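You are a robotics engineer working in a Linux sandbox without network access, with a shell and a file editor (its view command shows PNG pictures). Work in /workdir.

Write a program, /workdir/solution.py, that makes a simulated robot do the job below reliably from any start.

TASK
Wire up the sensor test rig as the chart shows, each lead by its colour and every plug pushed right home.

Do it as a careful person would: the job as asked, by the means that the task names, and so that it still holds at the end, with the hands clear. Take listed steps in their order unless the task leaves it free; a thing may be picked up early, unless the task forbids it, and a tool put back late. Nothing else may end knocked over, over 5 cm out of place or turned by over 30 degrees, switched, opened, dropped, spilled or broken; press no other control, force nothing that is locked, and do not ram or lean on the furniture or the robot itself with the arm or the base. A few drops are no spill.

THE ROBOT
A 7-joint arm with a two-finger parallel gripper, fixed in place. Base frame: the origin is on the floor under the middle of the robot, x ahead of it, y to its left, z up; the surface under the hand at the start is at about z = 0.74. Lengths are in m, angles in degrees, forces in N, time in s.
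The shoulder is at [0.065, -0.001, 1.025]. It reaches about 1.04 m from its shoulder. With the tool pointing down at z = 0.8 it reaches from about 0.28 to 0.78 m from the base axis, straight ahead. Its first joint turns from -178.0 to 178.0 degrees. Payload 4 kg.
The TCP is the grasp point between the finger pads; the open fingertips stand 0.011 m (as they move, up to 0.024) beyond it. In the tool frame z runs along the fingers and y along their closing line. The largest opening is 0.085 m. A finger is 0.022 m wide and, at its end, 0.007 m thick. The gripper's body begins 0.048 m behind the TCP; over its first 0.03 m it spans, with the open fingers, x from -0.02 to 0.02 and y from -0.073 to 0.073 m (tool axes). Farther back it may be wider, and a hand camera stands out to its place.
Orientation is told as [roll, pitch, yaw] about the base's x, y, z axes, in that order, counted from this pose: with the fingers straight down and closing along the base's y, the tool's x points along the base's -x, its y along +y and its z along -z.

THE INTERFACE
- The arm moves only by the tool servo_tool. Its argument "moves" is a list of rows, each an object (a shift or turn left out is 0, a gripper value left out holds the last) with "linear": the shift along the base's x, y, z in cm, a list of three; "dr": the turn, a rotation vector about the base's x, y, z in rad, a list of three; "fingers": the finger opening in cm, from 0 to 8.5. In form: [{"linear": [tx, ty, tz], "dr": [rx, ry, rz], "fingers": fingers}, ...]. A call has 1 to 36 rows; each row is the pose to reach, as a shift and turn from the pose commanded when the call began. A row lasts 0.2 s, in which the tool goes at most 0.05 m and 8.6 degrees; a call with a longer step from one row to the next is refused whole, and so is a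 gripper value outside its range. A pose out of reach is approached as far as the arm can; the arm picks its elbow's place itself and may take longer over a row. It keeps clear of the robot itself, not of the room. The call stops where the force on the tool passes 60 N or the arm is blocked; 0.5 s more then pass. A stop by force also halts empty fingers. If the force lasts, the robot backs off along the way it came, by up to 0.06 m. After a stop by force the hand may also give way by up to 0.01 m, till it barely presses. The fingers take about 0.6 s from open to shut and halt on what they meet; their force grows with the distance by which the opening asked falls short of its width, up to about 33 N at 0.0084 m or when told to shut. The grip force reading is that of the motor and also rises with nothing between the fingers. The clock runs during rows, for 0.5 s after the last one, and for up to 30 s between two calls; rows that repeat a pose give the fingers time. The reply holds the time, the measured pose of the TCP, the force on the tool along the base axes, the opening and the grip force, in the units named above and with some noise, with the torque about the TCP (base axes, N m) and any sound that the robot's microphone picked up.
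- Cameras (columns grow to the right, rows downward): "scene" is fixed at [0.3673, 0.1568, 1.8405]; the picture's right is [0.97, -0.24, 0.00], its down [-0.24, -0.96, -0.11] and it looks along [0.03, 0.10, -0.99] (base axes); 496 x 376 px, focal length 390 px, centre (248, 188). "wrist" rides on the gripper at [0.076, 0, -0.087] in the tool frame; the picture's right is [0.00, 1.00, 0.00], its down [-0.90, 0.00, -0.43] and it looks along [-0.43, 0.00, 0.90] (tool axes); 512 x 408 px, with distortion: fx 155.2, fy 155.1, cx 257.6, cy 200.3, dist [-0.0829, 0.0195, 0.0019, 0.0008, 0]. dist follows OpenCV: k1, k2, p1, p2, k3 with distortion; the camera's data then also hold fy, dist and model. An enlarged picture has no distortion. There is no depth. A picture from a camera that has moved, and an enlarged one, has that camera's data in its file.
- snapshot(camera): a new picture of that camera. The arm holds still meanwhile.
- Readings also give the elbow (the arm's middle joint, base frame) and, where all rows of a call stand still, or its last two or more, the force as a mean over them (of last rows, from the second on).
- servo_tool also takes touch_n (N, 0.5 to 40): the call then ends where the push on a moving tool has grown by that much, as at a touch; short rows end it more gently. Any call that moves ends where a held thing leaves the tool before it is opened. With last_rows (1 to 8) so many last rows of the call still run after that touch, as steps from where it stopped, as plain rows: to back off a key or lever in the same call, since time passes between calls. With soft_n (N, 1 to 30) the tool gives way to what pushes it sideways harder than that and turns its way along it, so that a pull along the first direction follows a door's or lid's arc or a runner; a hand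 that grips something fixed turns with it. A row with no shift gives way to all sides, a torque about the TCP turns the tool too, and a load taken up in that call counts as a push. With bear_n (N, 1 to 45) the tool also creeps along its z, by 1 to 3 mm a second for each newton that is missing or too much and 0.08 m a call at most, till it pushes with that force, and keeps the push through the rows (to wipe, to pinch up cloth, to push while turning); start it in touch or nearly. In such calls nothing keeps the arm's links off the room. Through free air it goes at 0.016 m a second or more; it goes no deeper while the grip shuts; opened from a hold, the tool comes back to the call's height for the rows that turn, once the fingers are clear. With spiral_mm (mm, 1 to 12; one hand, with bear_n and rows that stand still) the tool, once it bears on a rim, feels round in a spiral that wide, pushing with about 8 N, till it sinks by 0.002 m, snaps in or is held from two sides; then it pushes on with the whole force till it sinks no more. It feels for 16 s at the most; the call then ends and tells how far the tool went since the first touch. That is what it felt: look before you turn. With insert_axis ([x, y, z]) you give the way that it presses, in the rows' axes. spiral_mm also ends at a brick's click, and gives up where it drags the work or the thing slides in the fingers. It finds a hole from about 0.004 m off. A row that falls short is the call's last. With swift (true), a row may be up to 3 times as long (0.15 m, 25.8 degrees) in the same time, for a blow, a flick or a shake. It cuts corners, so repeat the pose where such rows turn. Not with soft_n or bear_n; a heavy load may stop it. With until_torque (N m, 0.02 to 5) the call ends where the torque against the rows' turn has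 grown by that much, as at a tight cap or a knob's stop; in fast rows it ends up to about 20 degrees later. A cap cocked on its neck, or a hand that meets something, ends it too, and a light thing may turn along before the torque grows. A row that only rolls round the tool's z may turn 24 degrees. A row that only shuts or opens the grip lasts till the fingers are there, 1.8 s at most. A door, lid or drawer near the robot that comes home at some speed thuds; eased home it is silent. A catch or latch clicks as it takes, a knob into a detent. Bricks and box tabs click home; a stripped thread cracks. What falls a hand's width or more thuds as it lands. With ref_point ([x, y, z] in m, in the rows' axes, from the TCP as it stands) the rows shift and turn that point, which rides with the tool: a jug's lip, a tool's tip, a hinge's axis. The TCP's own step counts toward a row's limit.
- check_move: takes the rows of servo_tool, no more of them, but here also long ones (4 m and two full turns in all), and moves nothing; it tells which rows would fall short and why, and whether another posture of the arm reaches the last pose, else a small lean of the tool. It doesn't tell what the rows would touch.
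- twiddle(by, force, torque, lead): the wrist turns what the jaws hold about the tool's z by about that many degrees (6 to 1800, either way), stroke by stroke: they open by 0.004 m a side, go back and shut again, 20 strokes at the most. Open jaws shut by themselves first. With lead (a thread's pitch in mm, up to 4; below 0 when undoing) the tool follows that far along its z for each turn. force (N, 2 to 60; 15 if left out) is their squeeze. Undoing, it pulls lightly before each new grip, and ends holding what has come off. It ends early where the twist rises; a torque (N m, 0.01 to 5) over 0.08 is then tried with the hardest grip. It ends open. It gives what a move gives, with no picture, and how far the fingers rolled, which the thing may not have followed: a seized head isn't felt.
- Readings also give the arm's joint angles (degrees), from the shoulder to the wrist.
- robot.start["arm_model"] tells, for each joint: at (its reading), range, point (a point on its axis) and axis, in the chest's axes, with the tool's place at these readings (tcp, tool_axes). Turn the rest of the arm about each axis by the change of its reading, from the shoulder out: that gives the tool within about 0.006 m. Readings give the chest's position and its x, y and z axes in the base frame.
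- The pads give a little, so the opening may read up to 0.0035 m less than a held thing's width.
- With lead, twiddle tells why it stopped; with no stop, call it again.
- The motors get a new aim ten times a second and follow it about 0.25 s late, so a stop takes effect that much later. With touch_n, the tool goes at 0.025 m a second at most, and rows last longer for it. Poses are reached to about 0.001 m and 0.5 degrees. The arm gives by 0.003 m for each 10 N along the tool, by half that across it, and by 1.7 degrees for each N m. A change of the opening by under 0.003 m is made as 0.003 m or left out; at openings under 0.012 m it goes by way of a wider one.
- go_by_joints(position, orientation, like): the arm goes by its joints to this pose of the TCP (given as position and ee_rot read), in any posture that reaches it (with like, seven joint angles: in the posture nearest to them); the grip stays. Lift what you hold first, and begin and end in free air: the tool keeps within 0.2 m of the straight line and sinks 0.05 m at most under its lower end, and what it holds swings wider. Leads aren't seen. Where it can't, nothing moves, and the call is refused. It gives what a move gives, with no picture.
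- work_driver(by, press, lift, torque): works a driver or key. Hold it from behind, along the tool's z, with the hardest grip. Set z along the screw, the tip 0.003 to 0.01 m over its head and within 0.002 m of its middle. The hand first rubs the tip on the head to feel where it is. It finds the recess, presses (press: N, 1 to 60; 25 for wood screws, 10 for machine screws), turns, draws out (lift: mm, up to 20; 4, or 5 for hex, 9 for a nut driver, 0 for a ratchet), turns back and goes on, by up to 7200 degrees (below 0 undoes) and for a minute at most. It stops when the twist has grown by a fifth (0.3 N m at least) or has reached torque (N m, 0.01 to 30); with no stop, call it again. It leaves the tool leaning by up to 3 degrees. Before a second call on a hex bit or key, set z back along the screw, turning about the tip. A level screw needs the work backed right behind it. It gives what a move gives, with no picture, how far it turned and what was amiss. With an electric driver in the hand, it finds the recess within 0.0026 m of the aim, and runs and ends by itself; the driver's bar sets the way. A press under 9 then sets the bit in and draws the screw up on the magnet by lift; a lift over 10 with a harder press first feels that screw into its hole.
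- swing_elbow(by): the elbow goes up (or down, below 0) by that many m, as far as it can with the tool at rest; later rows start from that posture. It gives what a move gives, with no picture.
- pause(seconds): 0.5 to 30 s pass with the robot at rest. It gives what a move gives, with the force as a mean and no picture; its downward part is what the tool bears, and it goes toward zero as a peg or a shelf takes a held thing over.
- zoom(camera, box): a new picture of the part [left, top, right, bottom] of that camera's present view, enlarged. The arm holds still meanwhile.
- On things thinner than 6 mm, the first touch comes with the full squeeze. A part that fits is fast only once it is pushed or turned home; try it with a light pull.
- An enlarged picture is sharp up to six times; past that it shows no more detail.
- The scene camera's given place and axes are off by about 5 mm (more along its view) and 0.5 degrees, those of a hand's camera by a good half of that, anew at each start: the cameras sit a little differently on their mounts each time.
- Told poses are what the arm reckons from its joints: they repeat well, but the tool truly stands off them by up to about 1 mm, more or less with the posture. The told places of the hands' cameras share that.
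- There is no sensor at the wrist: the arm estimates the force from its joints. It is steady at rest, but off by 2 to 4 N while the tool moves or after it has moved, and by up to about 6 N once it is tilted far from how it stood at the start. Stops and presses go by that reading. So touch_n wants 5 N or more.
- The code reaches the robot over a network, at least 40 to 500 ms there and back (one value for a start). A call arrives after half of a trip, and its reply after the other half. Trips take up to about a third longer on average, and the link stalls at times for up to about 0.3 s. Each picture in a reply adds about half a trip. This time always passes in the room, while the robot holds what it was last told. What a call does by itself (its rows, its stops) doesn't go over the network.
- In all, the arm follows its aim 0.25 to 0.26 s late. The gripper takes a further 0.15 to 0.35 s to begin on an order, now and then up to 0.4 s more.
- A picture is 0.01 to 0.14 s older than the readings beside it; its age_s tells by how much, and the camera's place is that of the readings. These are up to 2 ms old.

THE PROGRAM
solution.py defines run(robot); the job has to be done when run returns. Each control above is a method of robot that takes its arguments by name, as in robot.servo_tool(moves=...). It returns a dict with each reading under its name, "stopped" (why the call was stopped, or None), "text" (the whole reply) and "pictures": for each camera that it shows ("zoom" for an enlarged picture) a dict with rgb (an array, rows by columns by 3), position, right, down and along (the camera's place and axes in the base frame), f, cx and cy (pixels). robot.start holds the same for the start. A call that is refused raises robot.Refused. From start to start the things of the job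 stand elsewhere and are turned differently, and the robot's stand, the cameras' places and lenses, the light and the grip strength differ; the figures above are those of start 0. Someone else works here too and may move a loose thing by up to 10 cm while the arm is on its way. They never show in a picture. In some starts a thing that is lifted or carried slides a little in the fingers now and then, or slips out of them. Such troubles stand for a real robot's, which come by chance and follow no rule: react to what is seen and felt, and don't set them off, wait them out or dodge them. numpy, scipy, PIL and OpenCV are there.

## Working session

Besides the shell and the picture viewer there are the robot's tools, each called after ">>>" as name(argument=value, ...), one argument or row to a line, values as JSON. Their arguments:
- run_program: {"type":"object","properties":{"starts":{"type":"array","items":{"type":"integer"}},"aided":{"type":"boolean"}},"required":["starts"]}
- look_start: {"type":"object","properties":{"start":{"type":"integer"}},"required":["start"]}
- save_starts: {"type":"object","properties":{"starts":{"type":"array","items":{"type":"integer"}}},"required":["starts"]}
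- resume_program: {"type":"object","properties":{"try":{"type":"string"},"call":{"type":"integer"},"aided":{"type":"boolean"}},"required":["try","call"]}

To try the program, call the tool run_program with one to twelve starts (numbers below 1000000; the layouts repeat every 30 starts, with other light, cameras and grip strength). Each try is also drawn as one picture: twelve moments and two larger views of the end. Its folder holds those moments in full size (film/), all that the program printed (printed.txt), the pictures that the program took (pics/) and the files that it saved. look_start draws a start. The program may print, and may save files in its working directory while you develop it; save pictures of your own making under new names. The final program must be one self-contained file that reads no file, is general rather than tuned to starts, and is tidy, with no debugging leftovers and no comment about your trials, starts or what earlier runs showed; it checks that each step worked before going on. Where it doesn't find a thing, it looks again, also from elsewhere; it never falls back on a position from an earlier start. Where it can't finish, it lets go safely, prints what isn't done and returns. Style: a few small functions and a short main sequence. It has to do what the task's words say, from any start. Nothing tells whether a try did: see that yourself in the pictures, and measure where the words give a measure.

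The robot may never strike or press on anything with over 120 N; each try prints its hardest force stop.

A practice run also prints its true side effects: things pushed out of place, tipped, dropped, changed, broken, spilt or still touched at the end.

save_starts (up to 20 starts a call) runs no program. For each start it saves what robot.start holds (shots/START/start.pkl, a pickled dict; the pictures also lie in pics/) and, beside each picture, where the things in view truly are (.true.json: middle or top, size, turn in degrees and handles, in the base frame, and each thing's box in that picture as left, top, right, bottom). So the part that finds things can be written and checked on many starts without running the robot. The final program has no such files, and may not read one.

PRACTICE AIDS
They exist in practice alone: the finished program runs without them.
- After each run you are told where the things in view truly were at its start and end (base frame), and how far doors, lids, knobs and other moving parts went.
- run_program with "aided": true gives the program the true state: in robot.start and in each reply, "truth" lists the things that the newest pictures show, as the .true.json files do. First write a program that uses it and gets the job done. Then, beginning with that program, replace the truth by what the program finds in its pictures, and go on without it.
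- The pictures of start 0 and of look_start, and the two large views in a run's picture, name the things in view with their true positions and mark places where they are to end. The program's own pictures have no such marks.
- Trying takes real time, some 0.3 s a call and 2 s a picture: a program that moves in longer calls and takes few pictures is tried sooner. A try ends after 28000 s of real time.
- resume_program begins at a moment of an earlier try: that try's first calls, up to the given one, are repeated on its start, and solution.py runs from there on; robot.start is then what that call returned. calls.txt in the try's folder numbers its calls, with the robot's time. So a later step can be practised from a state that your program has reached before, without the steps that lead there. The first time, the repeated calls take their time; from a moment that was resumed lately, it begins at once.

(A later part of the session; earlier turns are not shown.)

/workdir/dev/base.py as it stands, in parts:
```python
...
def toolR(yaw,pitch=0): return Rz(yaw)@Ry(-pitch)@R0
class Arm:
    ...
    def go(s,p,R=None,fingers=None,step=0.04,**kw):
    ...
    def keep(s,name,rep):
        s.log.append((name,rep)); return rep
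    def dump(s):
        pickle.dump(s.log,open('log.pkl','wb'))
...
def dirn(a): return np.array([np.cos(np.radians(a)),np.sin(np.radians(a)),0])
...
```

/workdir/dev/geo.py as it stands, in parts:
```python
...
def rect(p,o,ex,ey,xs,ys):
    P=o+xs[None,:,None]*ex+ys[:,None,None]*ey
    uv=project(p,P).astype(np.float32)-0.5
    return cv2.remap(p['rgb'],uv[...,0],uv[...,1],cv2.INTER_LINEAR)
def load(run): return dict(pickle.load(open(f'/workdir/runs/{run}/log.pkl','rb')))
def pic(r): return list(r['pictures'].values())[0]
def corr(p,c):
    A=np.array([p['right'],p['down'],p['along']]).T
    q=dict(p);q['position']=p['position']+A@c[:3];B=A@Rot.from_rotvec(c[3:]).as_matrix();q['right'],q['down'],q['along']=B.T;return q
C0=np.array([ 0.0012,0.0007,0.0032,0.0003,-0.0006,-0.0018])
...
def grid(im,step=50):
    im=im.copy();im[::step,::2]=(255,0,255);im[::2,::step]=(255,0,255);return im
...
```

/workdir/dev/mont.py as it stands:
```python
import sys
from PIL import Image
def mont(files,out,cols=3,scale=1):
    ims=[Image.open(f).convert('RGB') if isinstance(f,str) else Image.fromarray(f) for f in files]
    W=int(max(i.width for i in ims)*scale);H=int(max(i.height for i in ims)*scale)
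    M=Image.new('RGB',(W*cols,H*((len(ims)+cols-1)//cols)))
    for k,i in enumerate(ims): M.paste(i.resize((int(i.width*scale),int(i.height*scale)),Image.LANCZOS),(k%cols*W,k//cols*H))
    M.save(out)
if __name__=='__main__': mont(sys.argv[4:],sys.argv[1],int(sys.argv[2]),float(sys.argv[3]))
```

```bash
cd /workdir; d=$(ls -d runs/* | tail -1); echo $d; cat $d/printed.txt | cut -c1-700;  python3 dev/mont.py /tmp/a.png 4 1 $(ls $d/pics/*.png | tail -n +3)
```

```text
runs/005_start0
time_s: 6.0 | position: [0.2587, 0.5501, 0.7666] | ee_rot: [0.1, -15.1, 26.0] | contact_force: [1.2, -1.6, 1.6] | grip_width: 0.0299 | grip_force: 0.0 | joint angles: [77.9, 49.3, 3.2, 88.7, 16.6, 33.3, 116.7]
time_s: 7.3 | position: [0.2589, 0.5501, 0.7672] | ee_rot: [0.1, -15.1, 26.0] | contact_force: [1.5, -1.7, 2.4] | mean force: [1.32, -1.68, 1.93] | grip_width: 0.0141 | grip_force: 33.0 | joint angles: [77.9, 49.2, 3.2, 88.7, 16.6, 33.3, 116.7] [{'name': 'yellow plug', 'centre': [0.222, 0.648, 0.746], 'size': [0.014, 0.012, 0.048], 'yaw': -64.0, 'tilt': 90, 'foot_top_z': [0.74, 0.752]}, {'name': 'yellow plug', 'centre': [0.267, 0.554, 0.746], 'size': [0.014, 0.012, 0.048], 'yaw': -64.0, 'tilt': 90, 'foot_top_z': [0.74, 0.752]}]
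time_s: 13.0 | position: [0.4443, 0.3957, 0.8028] | ee_rot: [0.1, -14.9, 44.8] | contact_force: [-0.4, 0.3, 1.5] | grip_width: 0.0141 | grip_force: 32.9 | joint angles: [35.6, 41.8, -15.6, 99.8, 24.4, 26.4, 158.0]
[{'name': 'yellow plug', 'centre': [0.227, 0.638, 0.746], 'size': [0.014, 0.012, 0.048], 'yaw': 12.0, 'tilt': 90, 'foot_top_z': [0.74, 0.752]}, {'name': 'yellow plug', 'centre': [0.451, 0.402, 0.782], 'size': [0.014, 0.012, 0.048], 'yaw': -45.0, 'tilt': 90, 'foot_top_z': [0.775, 0.788]}]
    [-6.1 -0.2  0.3] [-0.6 -0.1  1.3] [] chest axes: [[1.0, 0.0, 0.0], [0.0, 1.0, 0.0], [0.0, 0.0, 1.0]]
    [-3.9 -0.1  0.4] [-0.8  0.3  1.6] [] chest axes: [[1.0, 0.0, 0.0], [0.0, 1.0, 0.0], [0.0, 0.0, 1.0]]
    [-2.5  0.2  0.2] [-0.7  1.   1.9] [] chest axes: [[1.0, 0.0, 0.0], [0.0, 1.0, 0.0], [0.0, 0.0, 1.0]]
    [-0.7 -0.1 -0.1] [-0.6  0.8  1.5] [] chest axes: [[1.0, 0.0, 0.0], [0.0, 1.0, 0.0], [0.0, 0.0, 1.0]]
    [1.9 0.3 0.2] [0.7 0.8 1.6] [] chest axes: [[1.0, 0.0, 0.0], [0.0, 1.0, 0.0], [0.0, 0.0, 1.0]]
    [ 3.1 -0.1  0.5] [-2.6  0.1  2.6] [] chest axes: [[1.0, 0.0, 0.0001], [0.0, 1.0, 0.0001], [-0.0001, -0.0001, 1.0]]
    [ 4.  -0.1  0.5] [-4.7  0.2  2.8] [] chest axes: [[1.0, 0.0, 0.0001], [0.0, 1.0, 0.0001], [-0.0001, -0.0001, 1.0]]
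    [ 4.8 -0.1  0.6] [-6.9  0.3  4.1] [] chest axes: [[1.0, 0.0, 0.0001], [0.0, 1.0, 0.0001], [-0.0001, -0.0001, 1.0]]
    [7.2 0.1 0.6] [-5.9  1.   3.6] [] chest axes: [[1.0, 0.0, 0.0001], [0.0, 1.0, 0.0001], [-0.0001, -0.0001, 1.0]]
    [7.7 0.1 0.7] [-8.4  1.5  4.3] [] chest axes: [[1.0, 0.0, 0.0002], [0.0, 1.0, 0.0002], [-0.0002, -0.0002, 1.0]]
    [ 8.5 -0.1  0.8] [-11.1   1.6   5.1] [] chest axes: [[1.0, 0.0, 0.0002], [0.0, 1.0, 0.0002], [-0.0002, -0.0002, 1.0]]
    [ 9.1 -0.1  0.9] [-13.4   1.8   6.2] [] chest axes: [[1.0, 0.0, 0.0003], [0.0, 1.0, 0.0003], [-0.0003, -0.0003, 1.0]]
    [ 9.7 -0.   0.8] [-15.5   1.9   7. ] [] chest axes: [[1.0, 0.0, 0.0003], [0.0, 1.0, 0.0003], [-0.0003, -0.0003, 1.0]]
    [13.8  0.   0.7] [-12.5   1.6   5.8] [('heard', 'snap')] heard: snap
[{'name': 'yellow plug', 'centre': [0.227, 0.638, 0.746], 'size': [0.014, 0.012, 0.048], 'yaw': 12.0, 'tilt': 90, 'foot_top_z': [0.74, 0.752]}, {'name': 'yellow plug', 'centre': [0.466, 0.417, 0.782], 'size': [0.014, 0.012, 0.048], 'yaw': -45.0, 'tilt': 89, 'foot_top_z': [0.776, 0.788]}]
time_s: 27.7 | position: [0.46, 0.4101, 0.8045] | ee_rot: [0.1, -14.8, 44.8] | contact_force: [1.2, -0.9, 2.3] | mean force: [0.77, -1.1, 1.62] | grip_width: 0.0299 | grip_force: 0.0 | joint angles: [35.1, 43.7, -16.8, 95.2, 24.4, 29.4, 158.9]
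[{'name': 'yellow plug', 'centre': [0.227, 0.638, 0.746], 'size': [0.014, 0.012, 0.048], 'yaw': 12.0, 'tilt': 90, 'foot_top_z': [0.74, 0.752]}, {'name': 'yellow plug', 'centre': [0.466, 0.416, 0.782], 'size': [0.014, 0.012, 0.048], 'yaw': -45.0, 'tilt': 90, 'foot_top_z': [0.776, 0.788]}]
[{'name': 'blue lead', 'centre': [0.509, 0.111, 0.743], 'corners': [[0.454, 0.07, 0.742], [0.511, 0.043, 0.742], [0.591, 0.178, 0.744], [0.494, 0.216, 0.744]], 'top_z': 0.745}, {'name': 'blue plug', 'centre': [0.502, 0.235, 0.744], 'size': [0.016, 0.009, 0.046], 'yaw': -21.0, 'tilt': 90, 'foot_top_z': [0.74, 0.749]}, {'name': 'blue plug', 'centre': [0.598, 0.197, 0.744], 'size': [0.016, 0.009, 0.046], 'yaw': -21.0, 'tilt': 90, 'foot_top_z': [0.74, 0.749]}, {'name': 'yellow lead', 'centre': [0.307, 0.458, 0.755], 'corners': [[0.232, 0.616, 0.746], [0.4, 0.381, 0.771], [0.451, 0.401, 0.782], [0.232, 0.616, 0.746]], 'top_z': 0.782}, {'name': 'yellow plug', 'centre': [0.227, 0.638, 0.746], 'size
time_s: 35.6 | position: [0.2242, 0.6309, 0.7735] | ee_rot: [-1.5, -15.3, 102.1] | contact_force: [-5.8, -3.1, 9.9] | grip_width: 0.0299 | grip_force: 0.1 | joint angles: [46.4, 67.9, -57.8, 75.8, 62.4, 52.4, 170.5]
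time_s: 37.1 | position: [0.2263, 0.6305, 0.773] | ee_rot: [-1.4, -15.2, 102.2] | contact_force: [-3.5, -4.0, 9.2] | mean force: [-4.42, -3.8, 9.57] | grip_width: 0.0141 | grip_force: 33.0 | joint angles: [46.2, 68.0, -57.9, 75.6, 62.2, 52.6, 171.1] [{'name': 'yellow plug', 'centre': [0.225, 0.637, 0.746], 'size': [0.014, 0.012, 0.048], 'yaw': 13.0, 'tilt': 90, 'foot_top_z': [0.74, 0.752]}, {'name': 'yellow plug', 'centre': [0.466, 0.416, 0.782], 'size': [0.014, 0.012, 0.048], 'yaw': -45.0, 'tilt': 90, 'foot_top_z': [0.776, 0.788]}]
time_s: 41.5 | position: [0.3447, 0.4973, 0.809] | ee_rot: [0.2, -14.9, 44.8] | contact_force: [0.5, -0.8, 1.2] | grip_width: 0.0141 | grip_force: 32.7 | joint angles: [36.8, 51.0, -44.0, 93.7, 58.9, 45.0, 117.2]
[{'name': 'yellow plug', 'centre': [0.349, 0.502, 0.782], 'size': [0.014, 0.012, 0.048], 'yaw': -44.0, 'tilt': 90, 'foot_top_z': [0.776, 0.788]}, {'name': 'yellow plug', 'centre': [0.466, 0.416, 0.782], 'size': [0.014, 0.012, 0.048], 'yaw': -45.0, 'tilt': 90, 'foot_top_z': [0.776, 0.788]}]
    [-5.6 -0.8  0.4] [-0.5  1.3  0.7] [] chest axes: [[1.0, 0.0, 0.0], [0.0, 1.0, 0.0], [0.0, 0.0, 1.0]]
    [-4.2 -0.2  0.4] [-0.8  0.6  1. ] [] chest axes: [[1.0, 0.0, 0.0], [0.0, 1.0, 0.0], [0.0, 0.0, 1.0]]
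    [-2.1 -0.5  0.3] [-0.8  2.1  0.7] [] chest axes: [[1.0, 0.0, 0.0], [0.0, 1.0, 0.0], [0.0, 0.0, 1.0]]
    [ 0.4 -0.7  0. ] [-1.1  1.4  1.8] [] chest axes: [[1.0, 0.0, 0.0], [0.0, 1.0, 0.0], [0.0, 0.0, 1.0]]
    [ 1.4 -0.5  0.6] [-3.   1.6  2. ] [] chest axes: [[1.0, 0.0, 0.0], [0.0, 1.0, 0.0], [0.0, 0.0, 1.0]]
    [ 1.6 -0.7  0.6] [-5.8  2.4  3. ] [] chest axes: [[1.0, 0.0, 0.0001], [0.0, 1.0, 0.0001], [-0.0001, -0.0001, 1.0]]
    [ 1.7 -0.8  0.4] [-10.1   3.2   4.2] [] chest axes: [[1.0, 0.0, 0.0002], [0.0, 1.0, 0.0002], [-0.0002, -0.0002, 1.0]]
    [ 1.8 -0.9  0.4] [-12.5   3.2   5. ] [] chest axes: [[1.0, 0.0, 0.0002], [0.0, 1.0, 0.0003], [-0.0002, -0.0003, 1.0]]
    [ 1.9 -0.9  0.4] [-17.5   3.2   6.4] [] chest axes: [[1.0, 0.0, 0.0003], [0.0, 1.0, 0.0004], [-0.0003, -0.0004, 1.0]]
    [ 2.1 -0.9  0.1] [-21.8   3.5   7.3] [] chest axes: [[1.0, 0.0, 0.0004], [0.0, 1.0, 0.0005], [-0.0004, -0.0005, 1.0]]
    [ 2.2 -1.   0.1] [-23.9   3.5   6.8] [] chest axes: [[1.0, 0.0, 0.0004], [0.0, 1.0, 0.0005], [-0.0004, -0.0005, 1.0]]
    [ 2.3 -1.1 -0.6] [-26.7   4.2   7.2] [] chest axes: [[1.0, 0.0, 0.0005], [0.0, 1.0, 0.0006], [-0.0005, -0.0006, 1.0]]
[{'name': 'yellow plug', 'centre': [0.355, 0.509, 0.781], 'size': [0.014, 0.012, 0.048], 'yaw': -44.0, 'tilt': 90, 'foot_top_z': [0.775, 0.787]}, {'name': 'yellow plug', 'centre': [0.466, 0.416, 0.782], 'size': [0.014, 0.012, 0.048], 'yaw': -45.0, 'tilt': 90, 'foot_top_z': [0.776, 0.788]}]
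time_s: 54.5 | position: [0.3516, 0.5053, 0.8086] | ee_rot: [0.0, -14.8, 44.9] | contact_force: [1.6, -1.2, -0.1] | mean force: [0.96, -2.02, 0.15] | grip_width: 0.0299 | grip_force: 0.0 | joint angles: [37.1, 52.1, -44.1, 91.4, 58.4, 46.1, 118.8]
[{'name': 'yellow plug', 'centre': [0.355, 0.508, 0.751], 'size': [0.014, 0.012, 0.048], 'yaw': -35.0, 'tilt': 98, 'foot_top_z': [0.741, 0.76]}, {'name': 'yellow plug', 'centre': [0.466, 0.416, 0.782], 'size': [0.014, 0.012, 0.048], 'yaw': -45.0, 'tilt': 90, 'foot_top_z': [0.776, 0.788]}]
```

View /tmp/a.png

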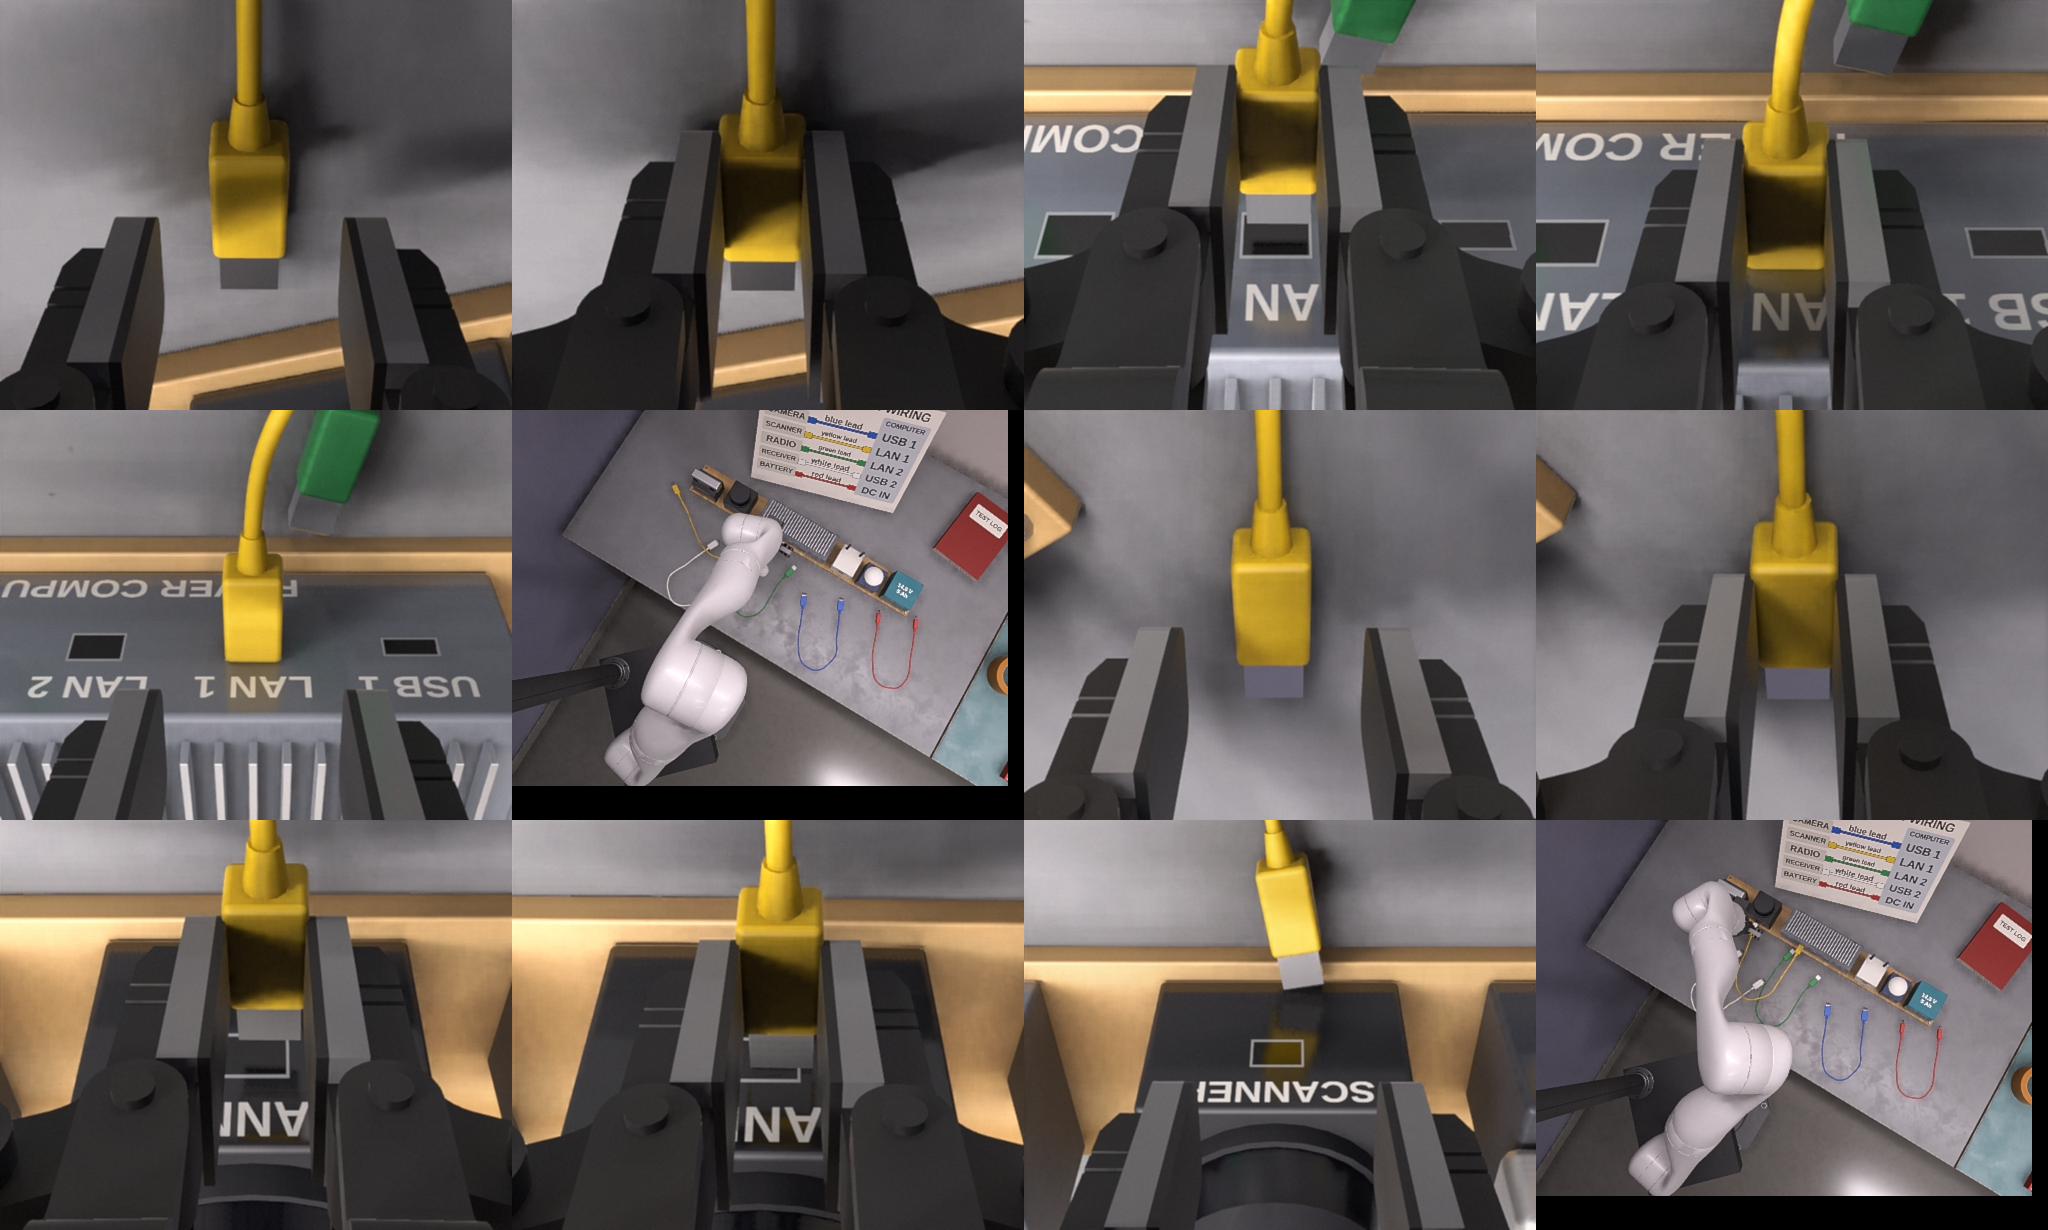

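```bash
cd /workdir; cat dev/base.py > solution.py; cat >> solution.py <<'E'
def run(robot):
    a=Arm(robot)
    sc=robot.start['pictures']['scene']
    if sc['position'][2]>1.5:
        yaw=45; n=dirn(yaw);u=dirn(yaw-90); C=np.array([0.4736,0.4238,0.78])+0.04*u
        for s in (-.25,-.05,.15,.3):
            a.go(C+s*u+0.08*n+0.2*Z,toolR(yaw-20,0)); a.keep(f't{s}',robot.zoom(camera='wrist',box=[157,50,357,210]))
        a.go(C-.3*n+0.2*Z-.3*u,toolR(yaw-20,0))
        a.keep('sc',robot.zoom(camera='scene',box=[165,35,425,230]))
    else:
        P=np.array([0.42,-0.2,0.88])
        for y in (-90,0):
          for w in (8.5,2.6):
            r=a.go(P,toolR(y+4,0),fingers=w);r=a.go(P,fingers=w)
            q=(P+0.11*Z-sc['position'])@np.array([sc['right'],sc['down'],sc['along']]).T
            U,V=sc['cx']+sc['f']*q[0]/q[2],sc['cy']+sc['f']*q[1]/q[2]
            a.keep(f'g{y}{w}',robot.zoom(camera='scene',box=[U-110,V-85,U+110,V+85]));a.keep(f'r{y}{w}',r)
    a.dump()
E
```

```text
(no output)
```

>>> run_program(
  starts=[0,10],
)

```text
start 0: the program ran to its end; ended at 16 s after 10 calls; force stops 0; side effects: none; picture: runs/006_start0/film.png
truly, at the start (base frame, m): blue lead middle [0.509, 0.111, 0.743]; blue plug middle [0.502, 0.235, 0.744], turned -21.0 degrees; blue plug middle [0.598, 0.197, 0.744], turned -21.0 degrees; yellow lead middle [0.141, 0.551, 0.743]; yellow plug middle [0.222, 0.648, 0.746], turned -64.0 degrees; yellow plug middle [0.267, 0.554, 0.746], turned -64.0 degrees; green lead middle [0.37, 0.298, 0.743]; green plug middle [0.434, 0.414, 0.746], turned -60.0 degrees; green plug middle [0.486, 0.324, 0.746], turned -60.0 degrees; white lead middle [0.207, 0.362, 0.743]; white plug middle [0.292, 0.452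, 0.744], turned -68.0 degrees; white plug middle [0.331, 0.356, 0.744], turned -68.0 degrees; red lead middle [0.694, 0.014, 0.743]; red plug middle [0.691, 0.138, 0.745], turned -23.0 degrees; red plug middle [0.786, 0.098, 0.745], turned -23.0 degrees
truly, at the end (base frame, m): blue lead middle [0.509, 0.111, 0.743]; blue plug middle [0.502, 0.235, 0.744], turned -21.0 degrees; blue plug middle [0.598, 0.197, 0.744], turned -21.0 degrees; yellow lead middle [0.141, 0.551, 0.743]; yellow plug middle [0.222, 0.648, 0.746], turned -64.0 degrees; yellow plug middle [0.267, 0.554, 0.746], turned -64.0 degrees; green lead middle [0.37, 0.298, 0.743]; green plug middle [0.434, 0.414, 0.746], turned -60.0 degrees; green plug middle [0.486, 0.324, 0.746], turned -60.0 degrees; white lead middle [0.207, 0.362, 0.743]; white plug middle [0.292, 0.452, 0.744], turned -68.0 degrees; white plug middle [0.331, 0.356, 0.744], turned -68.0 degrees; red lead middle [0.694, 0.014, 0.743]; red plug middle [0.691, 0.138, 0.745], turned -23.0 degrees; red plug middle [0.786, 0.098, 0.745], turned -23.0 degrees

start 10: the program ran to its end; ended at 16 s after 12 calls; force stops 0; side effects: none; picture: runs/006_start10/film.png
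truly, at the start (base frame, m): blue lead middle [0.376, -0.317, 0.743]; blue plug middle [0.486, -0.258, 0.744], turned -87.0 degrees; blue plug middle [0.492, -0.362, 0.744], turned -87.0 degrees; yellow lead middle [0.339, 0.126, 0.743]; yellow plug middle [0.403, 0.235, 0.746], turned -55.0 degrees; yellow plug middle [0.463, 0.15, 0.746], turned -55.0 degrees; green lead middle [0.373, -0.142, 0.744]; green plug middle [0.479, -0.075, 0.746], turned -82.0 degrees; green plug middle [0.495, -0.178, 0.746], turned -82.0 degrees; white lead middle [0.364, -0.056, 0.743]; white plug middle [0.486, -0.03, 0.744], turned -103.0 degrees; white plug middle [0.462, -0.132, 0.744], turned -103.0 degrees; red lead middle [0.263, -0.325, 0.743]; red plug middle [0.383, -0.29, 0.746], turned -97.0 degrees; red plug middle [0.368, -0.392, 0.745], turned -98.0 degrees
truly, at the end (base frame, m): blue lead middle [0.376, -0.317, 0.743]; blue plug middle [0.486, -0.258, 0.744], turned -87.0 degrees; blue plug middle [0.492, -0.362, 0.744], turned -87.0 degrees; yellow lead middle [0.339, 0.126, 0.743]; yellow plug middle [0.403, 0.235, 0.746], turned -55.0 degrees; yellow plug middle [0.463, 0.15, 0.746], turned -55.0 degrees; green lead middle [0.373, -0.142, 0.744]; green plug middle [0.479, -0.075, 0.746], turned -82.0 degrees; green plug middle [0.495, -0.178, 0.746], turned -82.0 degrees; white lead middle [0.364, -0.056, 0.743]; white plug middle [0.486, -0.03, 0.744], turned -103.0 degrees; white plug middle [0.462, -0.132, 0.744], turned -103.0 degrees; red lead middle [0.263, -0.325, 0.743]; red plug middle [0.383, -0.29, 0.746], turned -97.0 degrees; red plug middle [0.368, -0.392, 0.745], turned -98.0 degrees; wiring chart middle [0.821, -0.065, 0.873], turned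 -86.0 degrees
```

```bash
cd /workdir; ls runs; cd dev; cat > t4.py <<'E'
from geo import *
from mont import mont
L=load('006_start0')
n=dirn(45);u=dirn(-45); C=np.array([0.4736,0.4238,0.78])+0.04*u
ims=[]
for z in (0.75,0.805):
  row=[]
  for s in (-.25,-.05,.15,.3):
    row.append(grid(rect(corr(pic(L[f't{s}']),C0),C+(z-.78)*Z,u,n,np.arange(s-.1,s+.1,.0004),np.arange(.12,-.04,-.0004)),50))
  ims+=row
mont(ims,'/tmp/a.png',4)
L=load('007_start10');ims=[]
for y in (-90,0):
  for w in (8.5,2.6):
    P=np.array(L[f'r{y}{w}']['position'])
    ims.append(grid(rect(pic(L[f'g{y}{w}']),P,dirn(4),Z,np.arange(-.14,.14,.0005),np.arange(.26,-.04,-.0005)),40))
mont(ims,'/tmp/b.png',4,.9)
E
python3 t4.py
```

```text
002_start1
003_start0
004_start0
005_start0
006_start0
006_start10Traceback (most recent call last):
  File "/workdir/dev/t4.py", line 12, in <module>
    L=load('007_start10');ims=[]
  File "/workdir/dev/geo.py", line 21, in load
    def load(run): return dict(pickle.load(open(f'/workdir/runs/{run}/log.pkl','rb')))
                                           ~~~~^^^^^^^^^^^^^^^^^^^^^^^^^^^^^^^^^^^^^
FileNotFoundError: [Errno 2] No such file or directory: '/workdir/runs/007_start10/log.pkl'
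```

View /tmp/a.png

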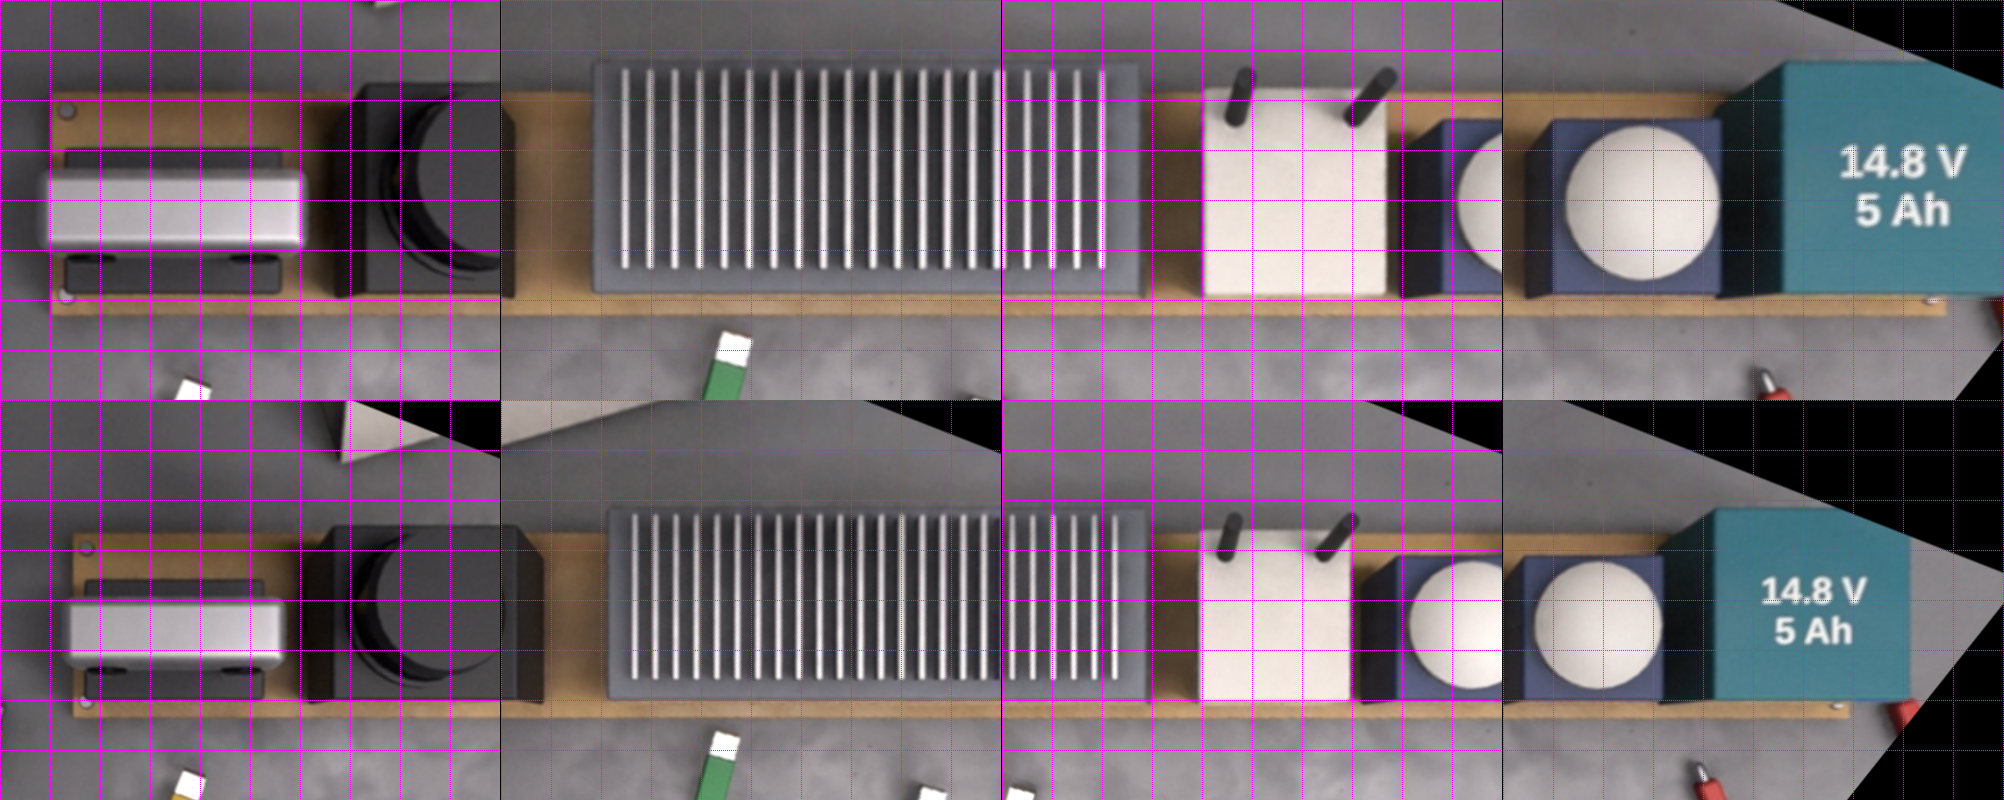

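View /tmp/b.png

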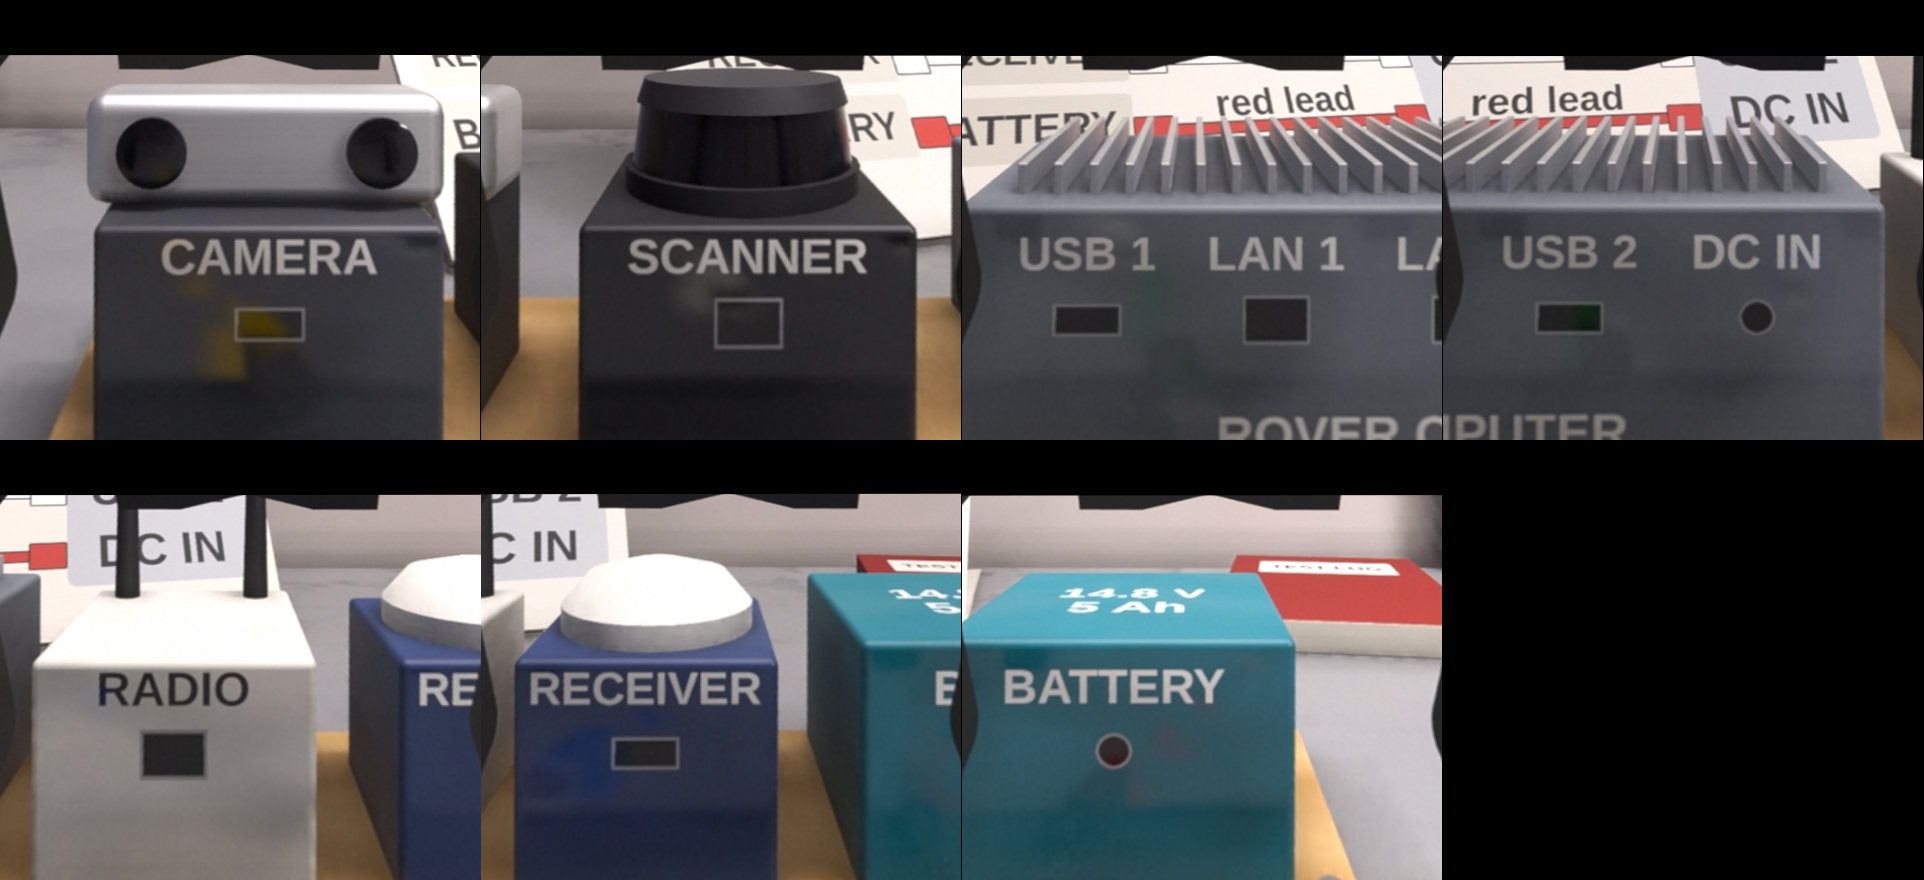

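```bash
cd /workdir/dev; sed -i 's/007_start10/006_start10/' t4.py; python3 t4.py
```

```text
(no output)
```

View /tmp/b.png

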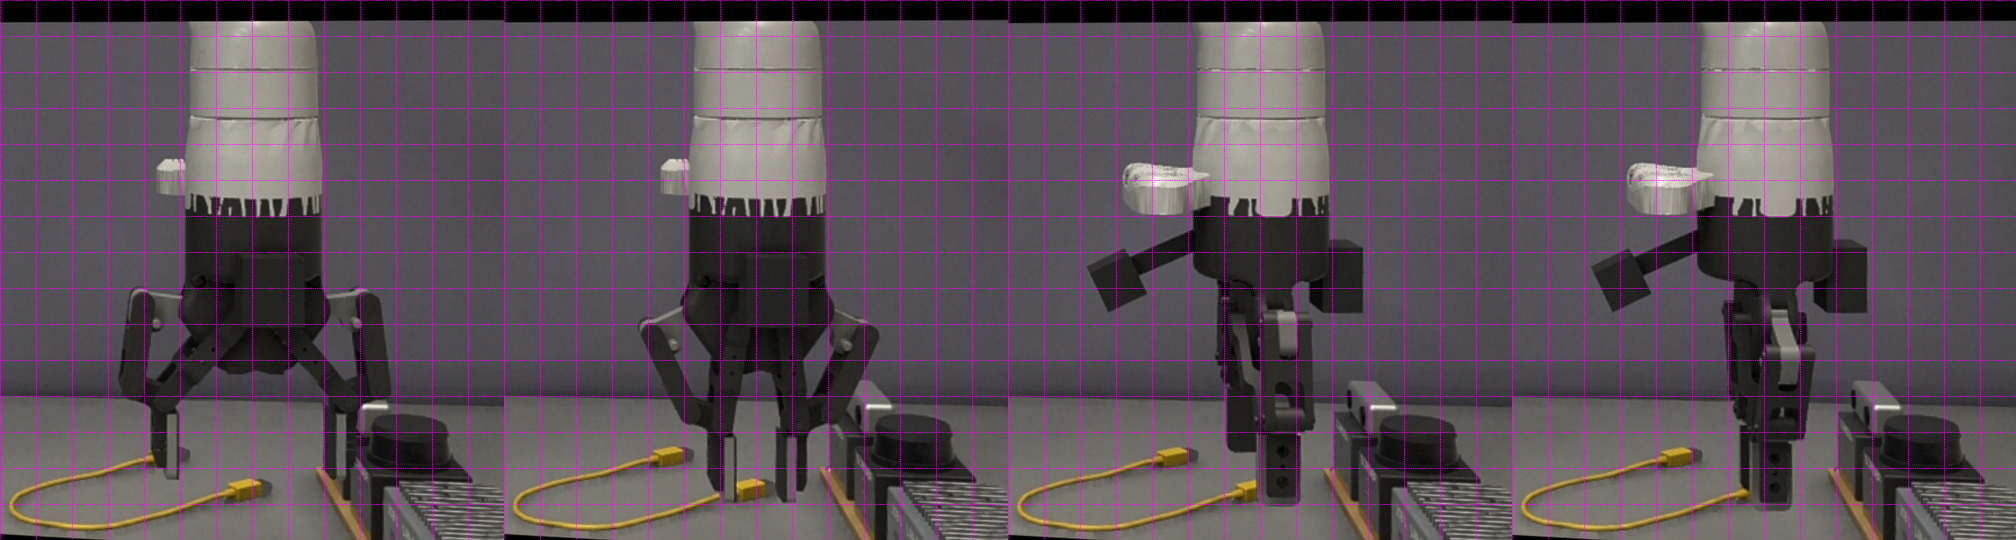

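```bash
cd /workdir/dev; cat > t5.py <<'E'
from geo import *
from mont import mont
import time
TABLE=0.74
def chroma(rgb,ref):
    c=np.log((rgb.astype(np.float32)+6)/(ref+6))
    return c[...,0]-c[...,1],c[...,2]-c[...,1],c.mean(-1)
def ramp(v,a,b): return np.clip((v-a)/(b-a),0,1)
def grey(rgb):
    px=rgb.reshape(-1,3).astype(float);px=px[px.min(1)>25]
    return np.median(px,0)
def search(pics):
    res=0.004;xs=np.arange(-.3,1.2,res);ys=np.arange(-1,1,res)
    M={k:0 for k in 'teal wood white dark navy'.split()}
    for p in pics:
        low=rect(p,0.748*Z,dirn(0),dirn(90),xs,ys);top=rect(p,0.808*Z,dirn(0),dirn(90),xs,ys)
        ref=grey(low[np.hypot(xs[None]-.45,ys[:,None])<.4])
        r,b,l=chroma(low,ref);wood=ramp(r,.1,.25)*ramp(-b,.15,.4)*ramp(-r,-.7,-.5)*(low.max(-1)>0)
        M['wood']=np.maximum(M['wood'],cv2.dilate(wood,np.ones((3,3))))
        r,b,l=chroma(top,ref);ok=top.max(-1)>0
        for k,v in dict(teal=ramp(-r,.25,.5)*ramp(-abs(b),-.35,-.2),white=ramp(l,.15,.4),dark=ramp(-l,.3,.6)).items():
            M[k]=np.maximum(M[k],cv2.blur(v*ok,(7,7)))
    marks=[('teal',.325,.037,6),('teal',.325,-.04,-2),('teal',.325,.12,-2),('teal',.41,.037,-2),('white',.16,.035,2),('white',.238,.03,2),('dark',-.18,.035,2)]
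    marks+=[('wood',s,-.004,.7) for s in np.linspace(-.31,.35,14)]+[('wood',s,-.03,-.5) for s in np.linspace(-.31,.35,14)]
    best=[]
    pad=120;M={k:np.pad(v,pad).astype(np.float32) for k,v in M.items() if k!='navy'}
    for yaw in np.arange(-120,120,1.5):
        u,n=dirn(yaw-90),dirn(yaw);S=0
        for k,s,d,w in marks:
            i,j=np.round((s*u+d*n)[:2]/res).astype(int)+pad
            S=S+np.float32(w)*M[k][j:j+len(ys),i:i+len(xs)]
        j,i=np.unravel_index(S.argmax(),S.shape);best.append((S.max(),xs[i],ys[j],yaw))
    best=np.array(best);b=best[best[:,0].argmax()]
    other=best[(abs(best[:,3]-b[3])>15),0].max()
    return b,other
if __name__=='__main__':
  ims=[]
  for i in range(20):
    s=pickle.load(open(f'../shots/{i}/start.pkl','rb'));t=time.time()
    b,o=search([s['pictures']['scene']]);print(i,b,round(o,1),round(time.time()-t,1),end=' ')
    u,n=dirn(b[3]-90),dirn(b[3]);C=np.r_[b[1:3],0.75]
    T=json.load(open(f'../shots/{i}/pics/000_scene.true.json'))['things']
    print(' '.join('%s(%.0f,%.0f,%.0f)'%(x['name'][0],(x['centre']-C)@u*100,(x['centre']-C)@n*100,x['yaw']+90-b[3]) for x in T if 'plug' in x['name']))
    ims.append(rect(s['pictures']['scene'],C,u,n,np.arange(-.5,.5,.002),np.arange(.2,-.4,-.002)))
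  mont(ims,'/tmp/a.png',4)
E
python3 t5.py
```

```text
0 [11.6071  0.524   0.4    46.5   ] 8.9 0.4 b(10,-13,22) b(19,-10,22) y(-39,-3,-20) y(-29,-7,-20) g(-7,-5,-16) g(2,-8,-16) w(-20,-12,-24) w(-11,-16,-24) r(30,-8,20) r(40,-4,20)
1 [11.8136  0.54    0.348  40.5   ] 11.1 0.4 b(11,-11,28) b(21,-7,28) y(-22,-8,8) y(-12,-7,8) g(-3,-3,-6) g(8,-4,-6) w(-8,-16,-0) w(2,-16,-0) r(30,-4,6) r(40,-3,6)
2 [16.2581  0.596   0.312  45.    ] 11.8 0.4 b(-1,-15,-35) b(8,-21,-37) y(-34,-16,-24) y(-25,-20,-24) g(-8,-10,10) g(2,-7,10) w(-12,-5,-9) w(-2,-6,-9) r(29,-6,-18) r(39,-9,-18)
3 [15.2283  0.54   -0.2     0.    ] 11.1 0.4 b(10,-11,-5) b(21,-12,-7) y(-36,-8,-1) y(-26,-9,-1) g(5,-7,9) g(15,-6,9) w(-20,-8,-15) w(-10,-10,-15) r(13,-12,35) r(25,-9,30)
4 [12.5199  0.616   0.344  42.    ] 9.0 0.4 b(10,-12,28) b(19,-7,28) y(-29,-5,0) y(-18,-5,0) g(-4,-10,5) g(6,-9,5) w(-18,-12,-26) w(-8,-16,-26) r(18,-18,23) r(28,-14,22)
5 [10.741  0.552 -0.172  3.   ] 8.9 0.4 b(-1,-19,1) b(9,-19,2) y(-33,-13,8) y(-23,-12,5) g(4,-11,7) g(14,-10,7) w(-17,-6,-35) w(-8,-12,-35) r(31,-9,6) r(42,-8,6)
6 [13.2706  0.508   0.38   45.    ] 9.4 0.4 b(1,-7,-10) b(11,-9,-10) y(-24,-7,5) y(-14,-4,15) g(7,-6,1) g(17,-6,1) w(-19,-5,-1) w(-9,-7,-5) r(29,-8,9) r(39,-6,9)
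7 [11.4883  0.548   0.284  48.    ] 9.0 0.4 b(0,-5,-22) b(9,-10,-7) y(-34,-4,-13) y(-23,-7,-13) g(-4,-7,-8) g(6,-8,-9) w(-18,-5,-23) w(-9,-9,-23) r(24,-12,33) r(33,-7,33)
8 [16.9447  0.524   0.404  43.5   ] 10.0 0.4 b(1,-14,22) b(12,-12,20) y(-23,-23,36) y(-15,-17,36) g(-3,-14,0) g(8,-14,-2) w(-19,-9,8) w(-9,-7,8) r(19,-7,-20) r(29,-10,-20)
9 [11.9529  0.504   0.324  42.    ] 10.3 0.4 b(12,-5,2) b(23,-5,2) y(-32,-16,-30) y(-23,-21,-30) g(-12,-6,2) g(-2,-6,9) w(-7,-10,25) w(2,-6,25) r(26,-3,-8) r(36,-4,-8)
10 [16.2148  0.544  -0.152   0.    ] 9.3 0.4 b(11,-6,3) b(21,-5,3) y(-39,-14,35) y(-30,-8,35) g(-8,-7,8) g(3,-5,8) w(-12,-6,-13) w(-2,-8,-13) r(14,-16,-7) r(24,-18,-8)
11 [16.9878  0.564   0.328  43.5   ] 9.9 0.4 b(-1,-13,14) b(9,-11,14) y(-25,-17,-18) y(-15,-20,-18) g(-7,-6,2) g(3,-6,2) w(-23,-10,10) w(-13,-8,10) r(27,-2,-28) r(36,-7,-28)
12 [12.8999  0.532   0.368  42.    ] 9.2 0.4 b(4,-12,3) b(15,-11,3) y(-29,-19,13) y(-19,-16,13) g(6,-3,-7) g(16,-5,-7) w(-17,-7,-4) w(-7,-8,-4) r(33,-6,16) r(44,-4,16)
13 [18.1334  0.58    0.252  43.5   ] 9.7 0.4 b(2,-17,18) b(11,-13,20) y(-31,-5,-26) y(-21,-10,-26) g(-3,-10,-4) g(7,-9,4) w(-9,-7,16) w(1,-4,24) r(16,-6,-6) r(27,-7,-6)
14 [18.2005  0.552  -0.044   0.    ] 10.4 0.4 b(6,-8,14) b(17,-7,16) y(-23,-12,26) y(-14,-8,32) g(1,-9,10) g(11,-6,13) w(-11,-18,33) w(-3,-11,33) r(17,-13,9) r(27,-11,10)
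15 [12.1129  0.596   0.236  45.    ] 9.2 0.5 b(-2,-14,-5) b(8,-15,-9) y(-36,-15,-19) y(-26,-18,-19) g(-5,-6,-8) g(6,-8,-9) w(-20,-10,-8) w(-10,-11,-8) r(30,-3,32) r(39,2,32)
16 [14.8141  0.556   0.276  43.5   ] 9.8 0.4 b(11,-10,2) b(22,-9,2) y(-33,-11,-4) y(-23,-12,-4) g(-8,-11,0) g(2,-11,0) w(-14,-19,4) w(-3,-19,4) r(26,-12,18) r(36,-9,18)
17 [16.9043  0.548  -0.108  -1.5   ] 9.7 0.4 b(13,-11,-6) b(24,-12,-6) y(-21,-19,30) y(-12,-14,30) g(-1,-4,-6) g(9,-6,-2) w(-5,-13,12) w(5,-10,14) r(22,-6,-18) r(32,-9,-18)
18 [11.5688  0.608   0.272  42.    ] 9.0 0.4 b(3,-13,4) b(14,-13,2) y(-27,-10,22) y(-17,-6,22) g(-4,-5,-3) g(6,-6,-2) w(-11,-8,10) w(-0,-5,11) r(26,-12,-26) r(35,-17,-26)
19 [17.1906  0.548   0.248  46.5   ] 9.5 0.4 b(-0,-18,20) b(9,-14,22) y(-25,-1,-14) y(-15,-3,-14) g(-5,-6,-2) g(6,-7,-2) w(-11,-13,16) w(-0,-10,14) r(15,-15,36) r(23,-9,36)
```

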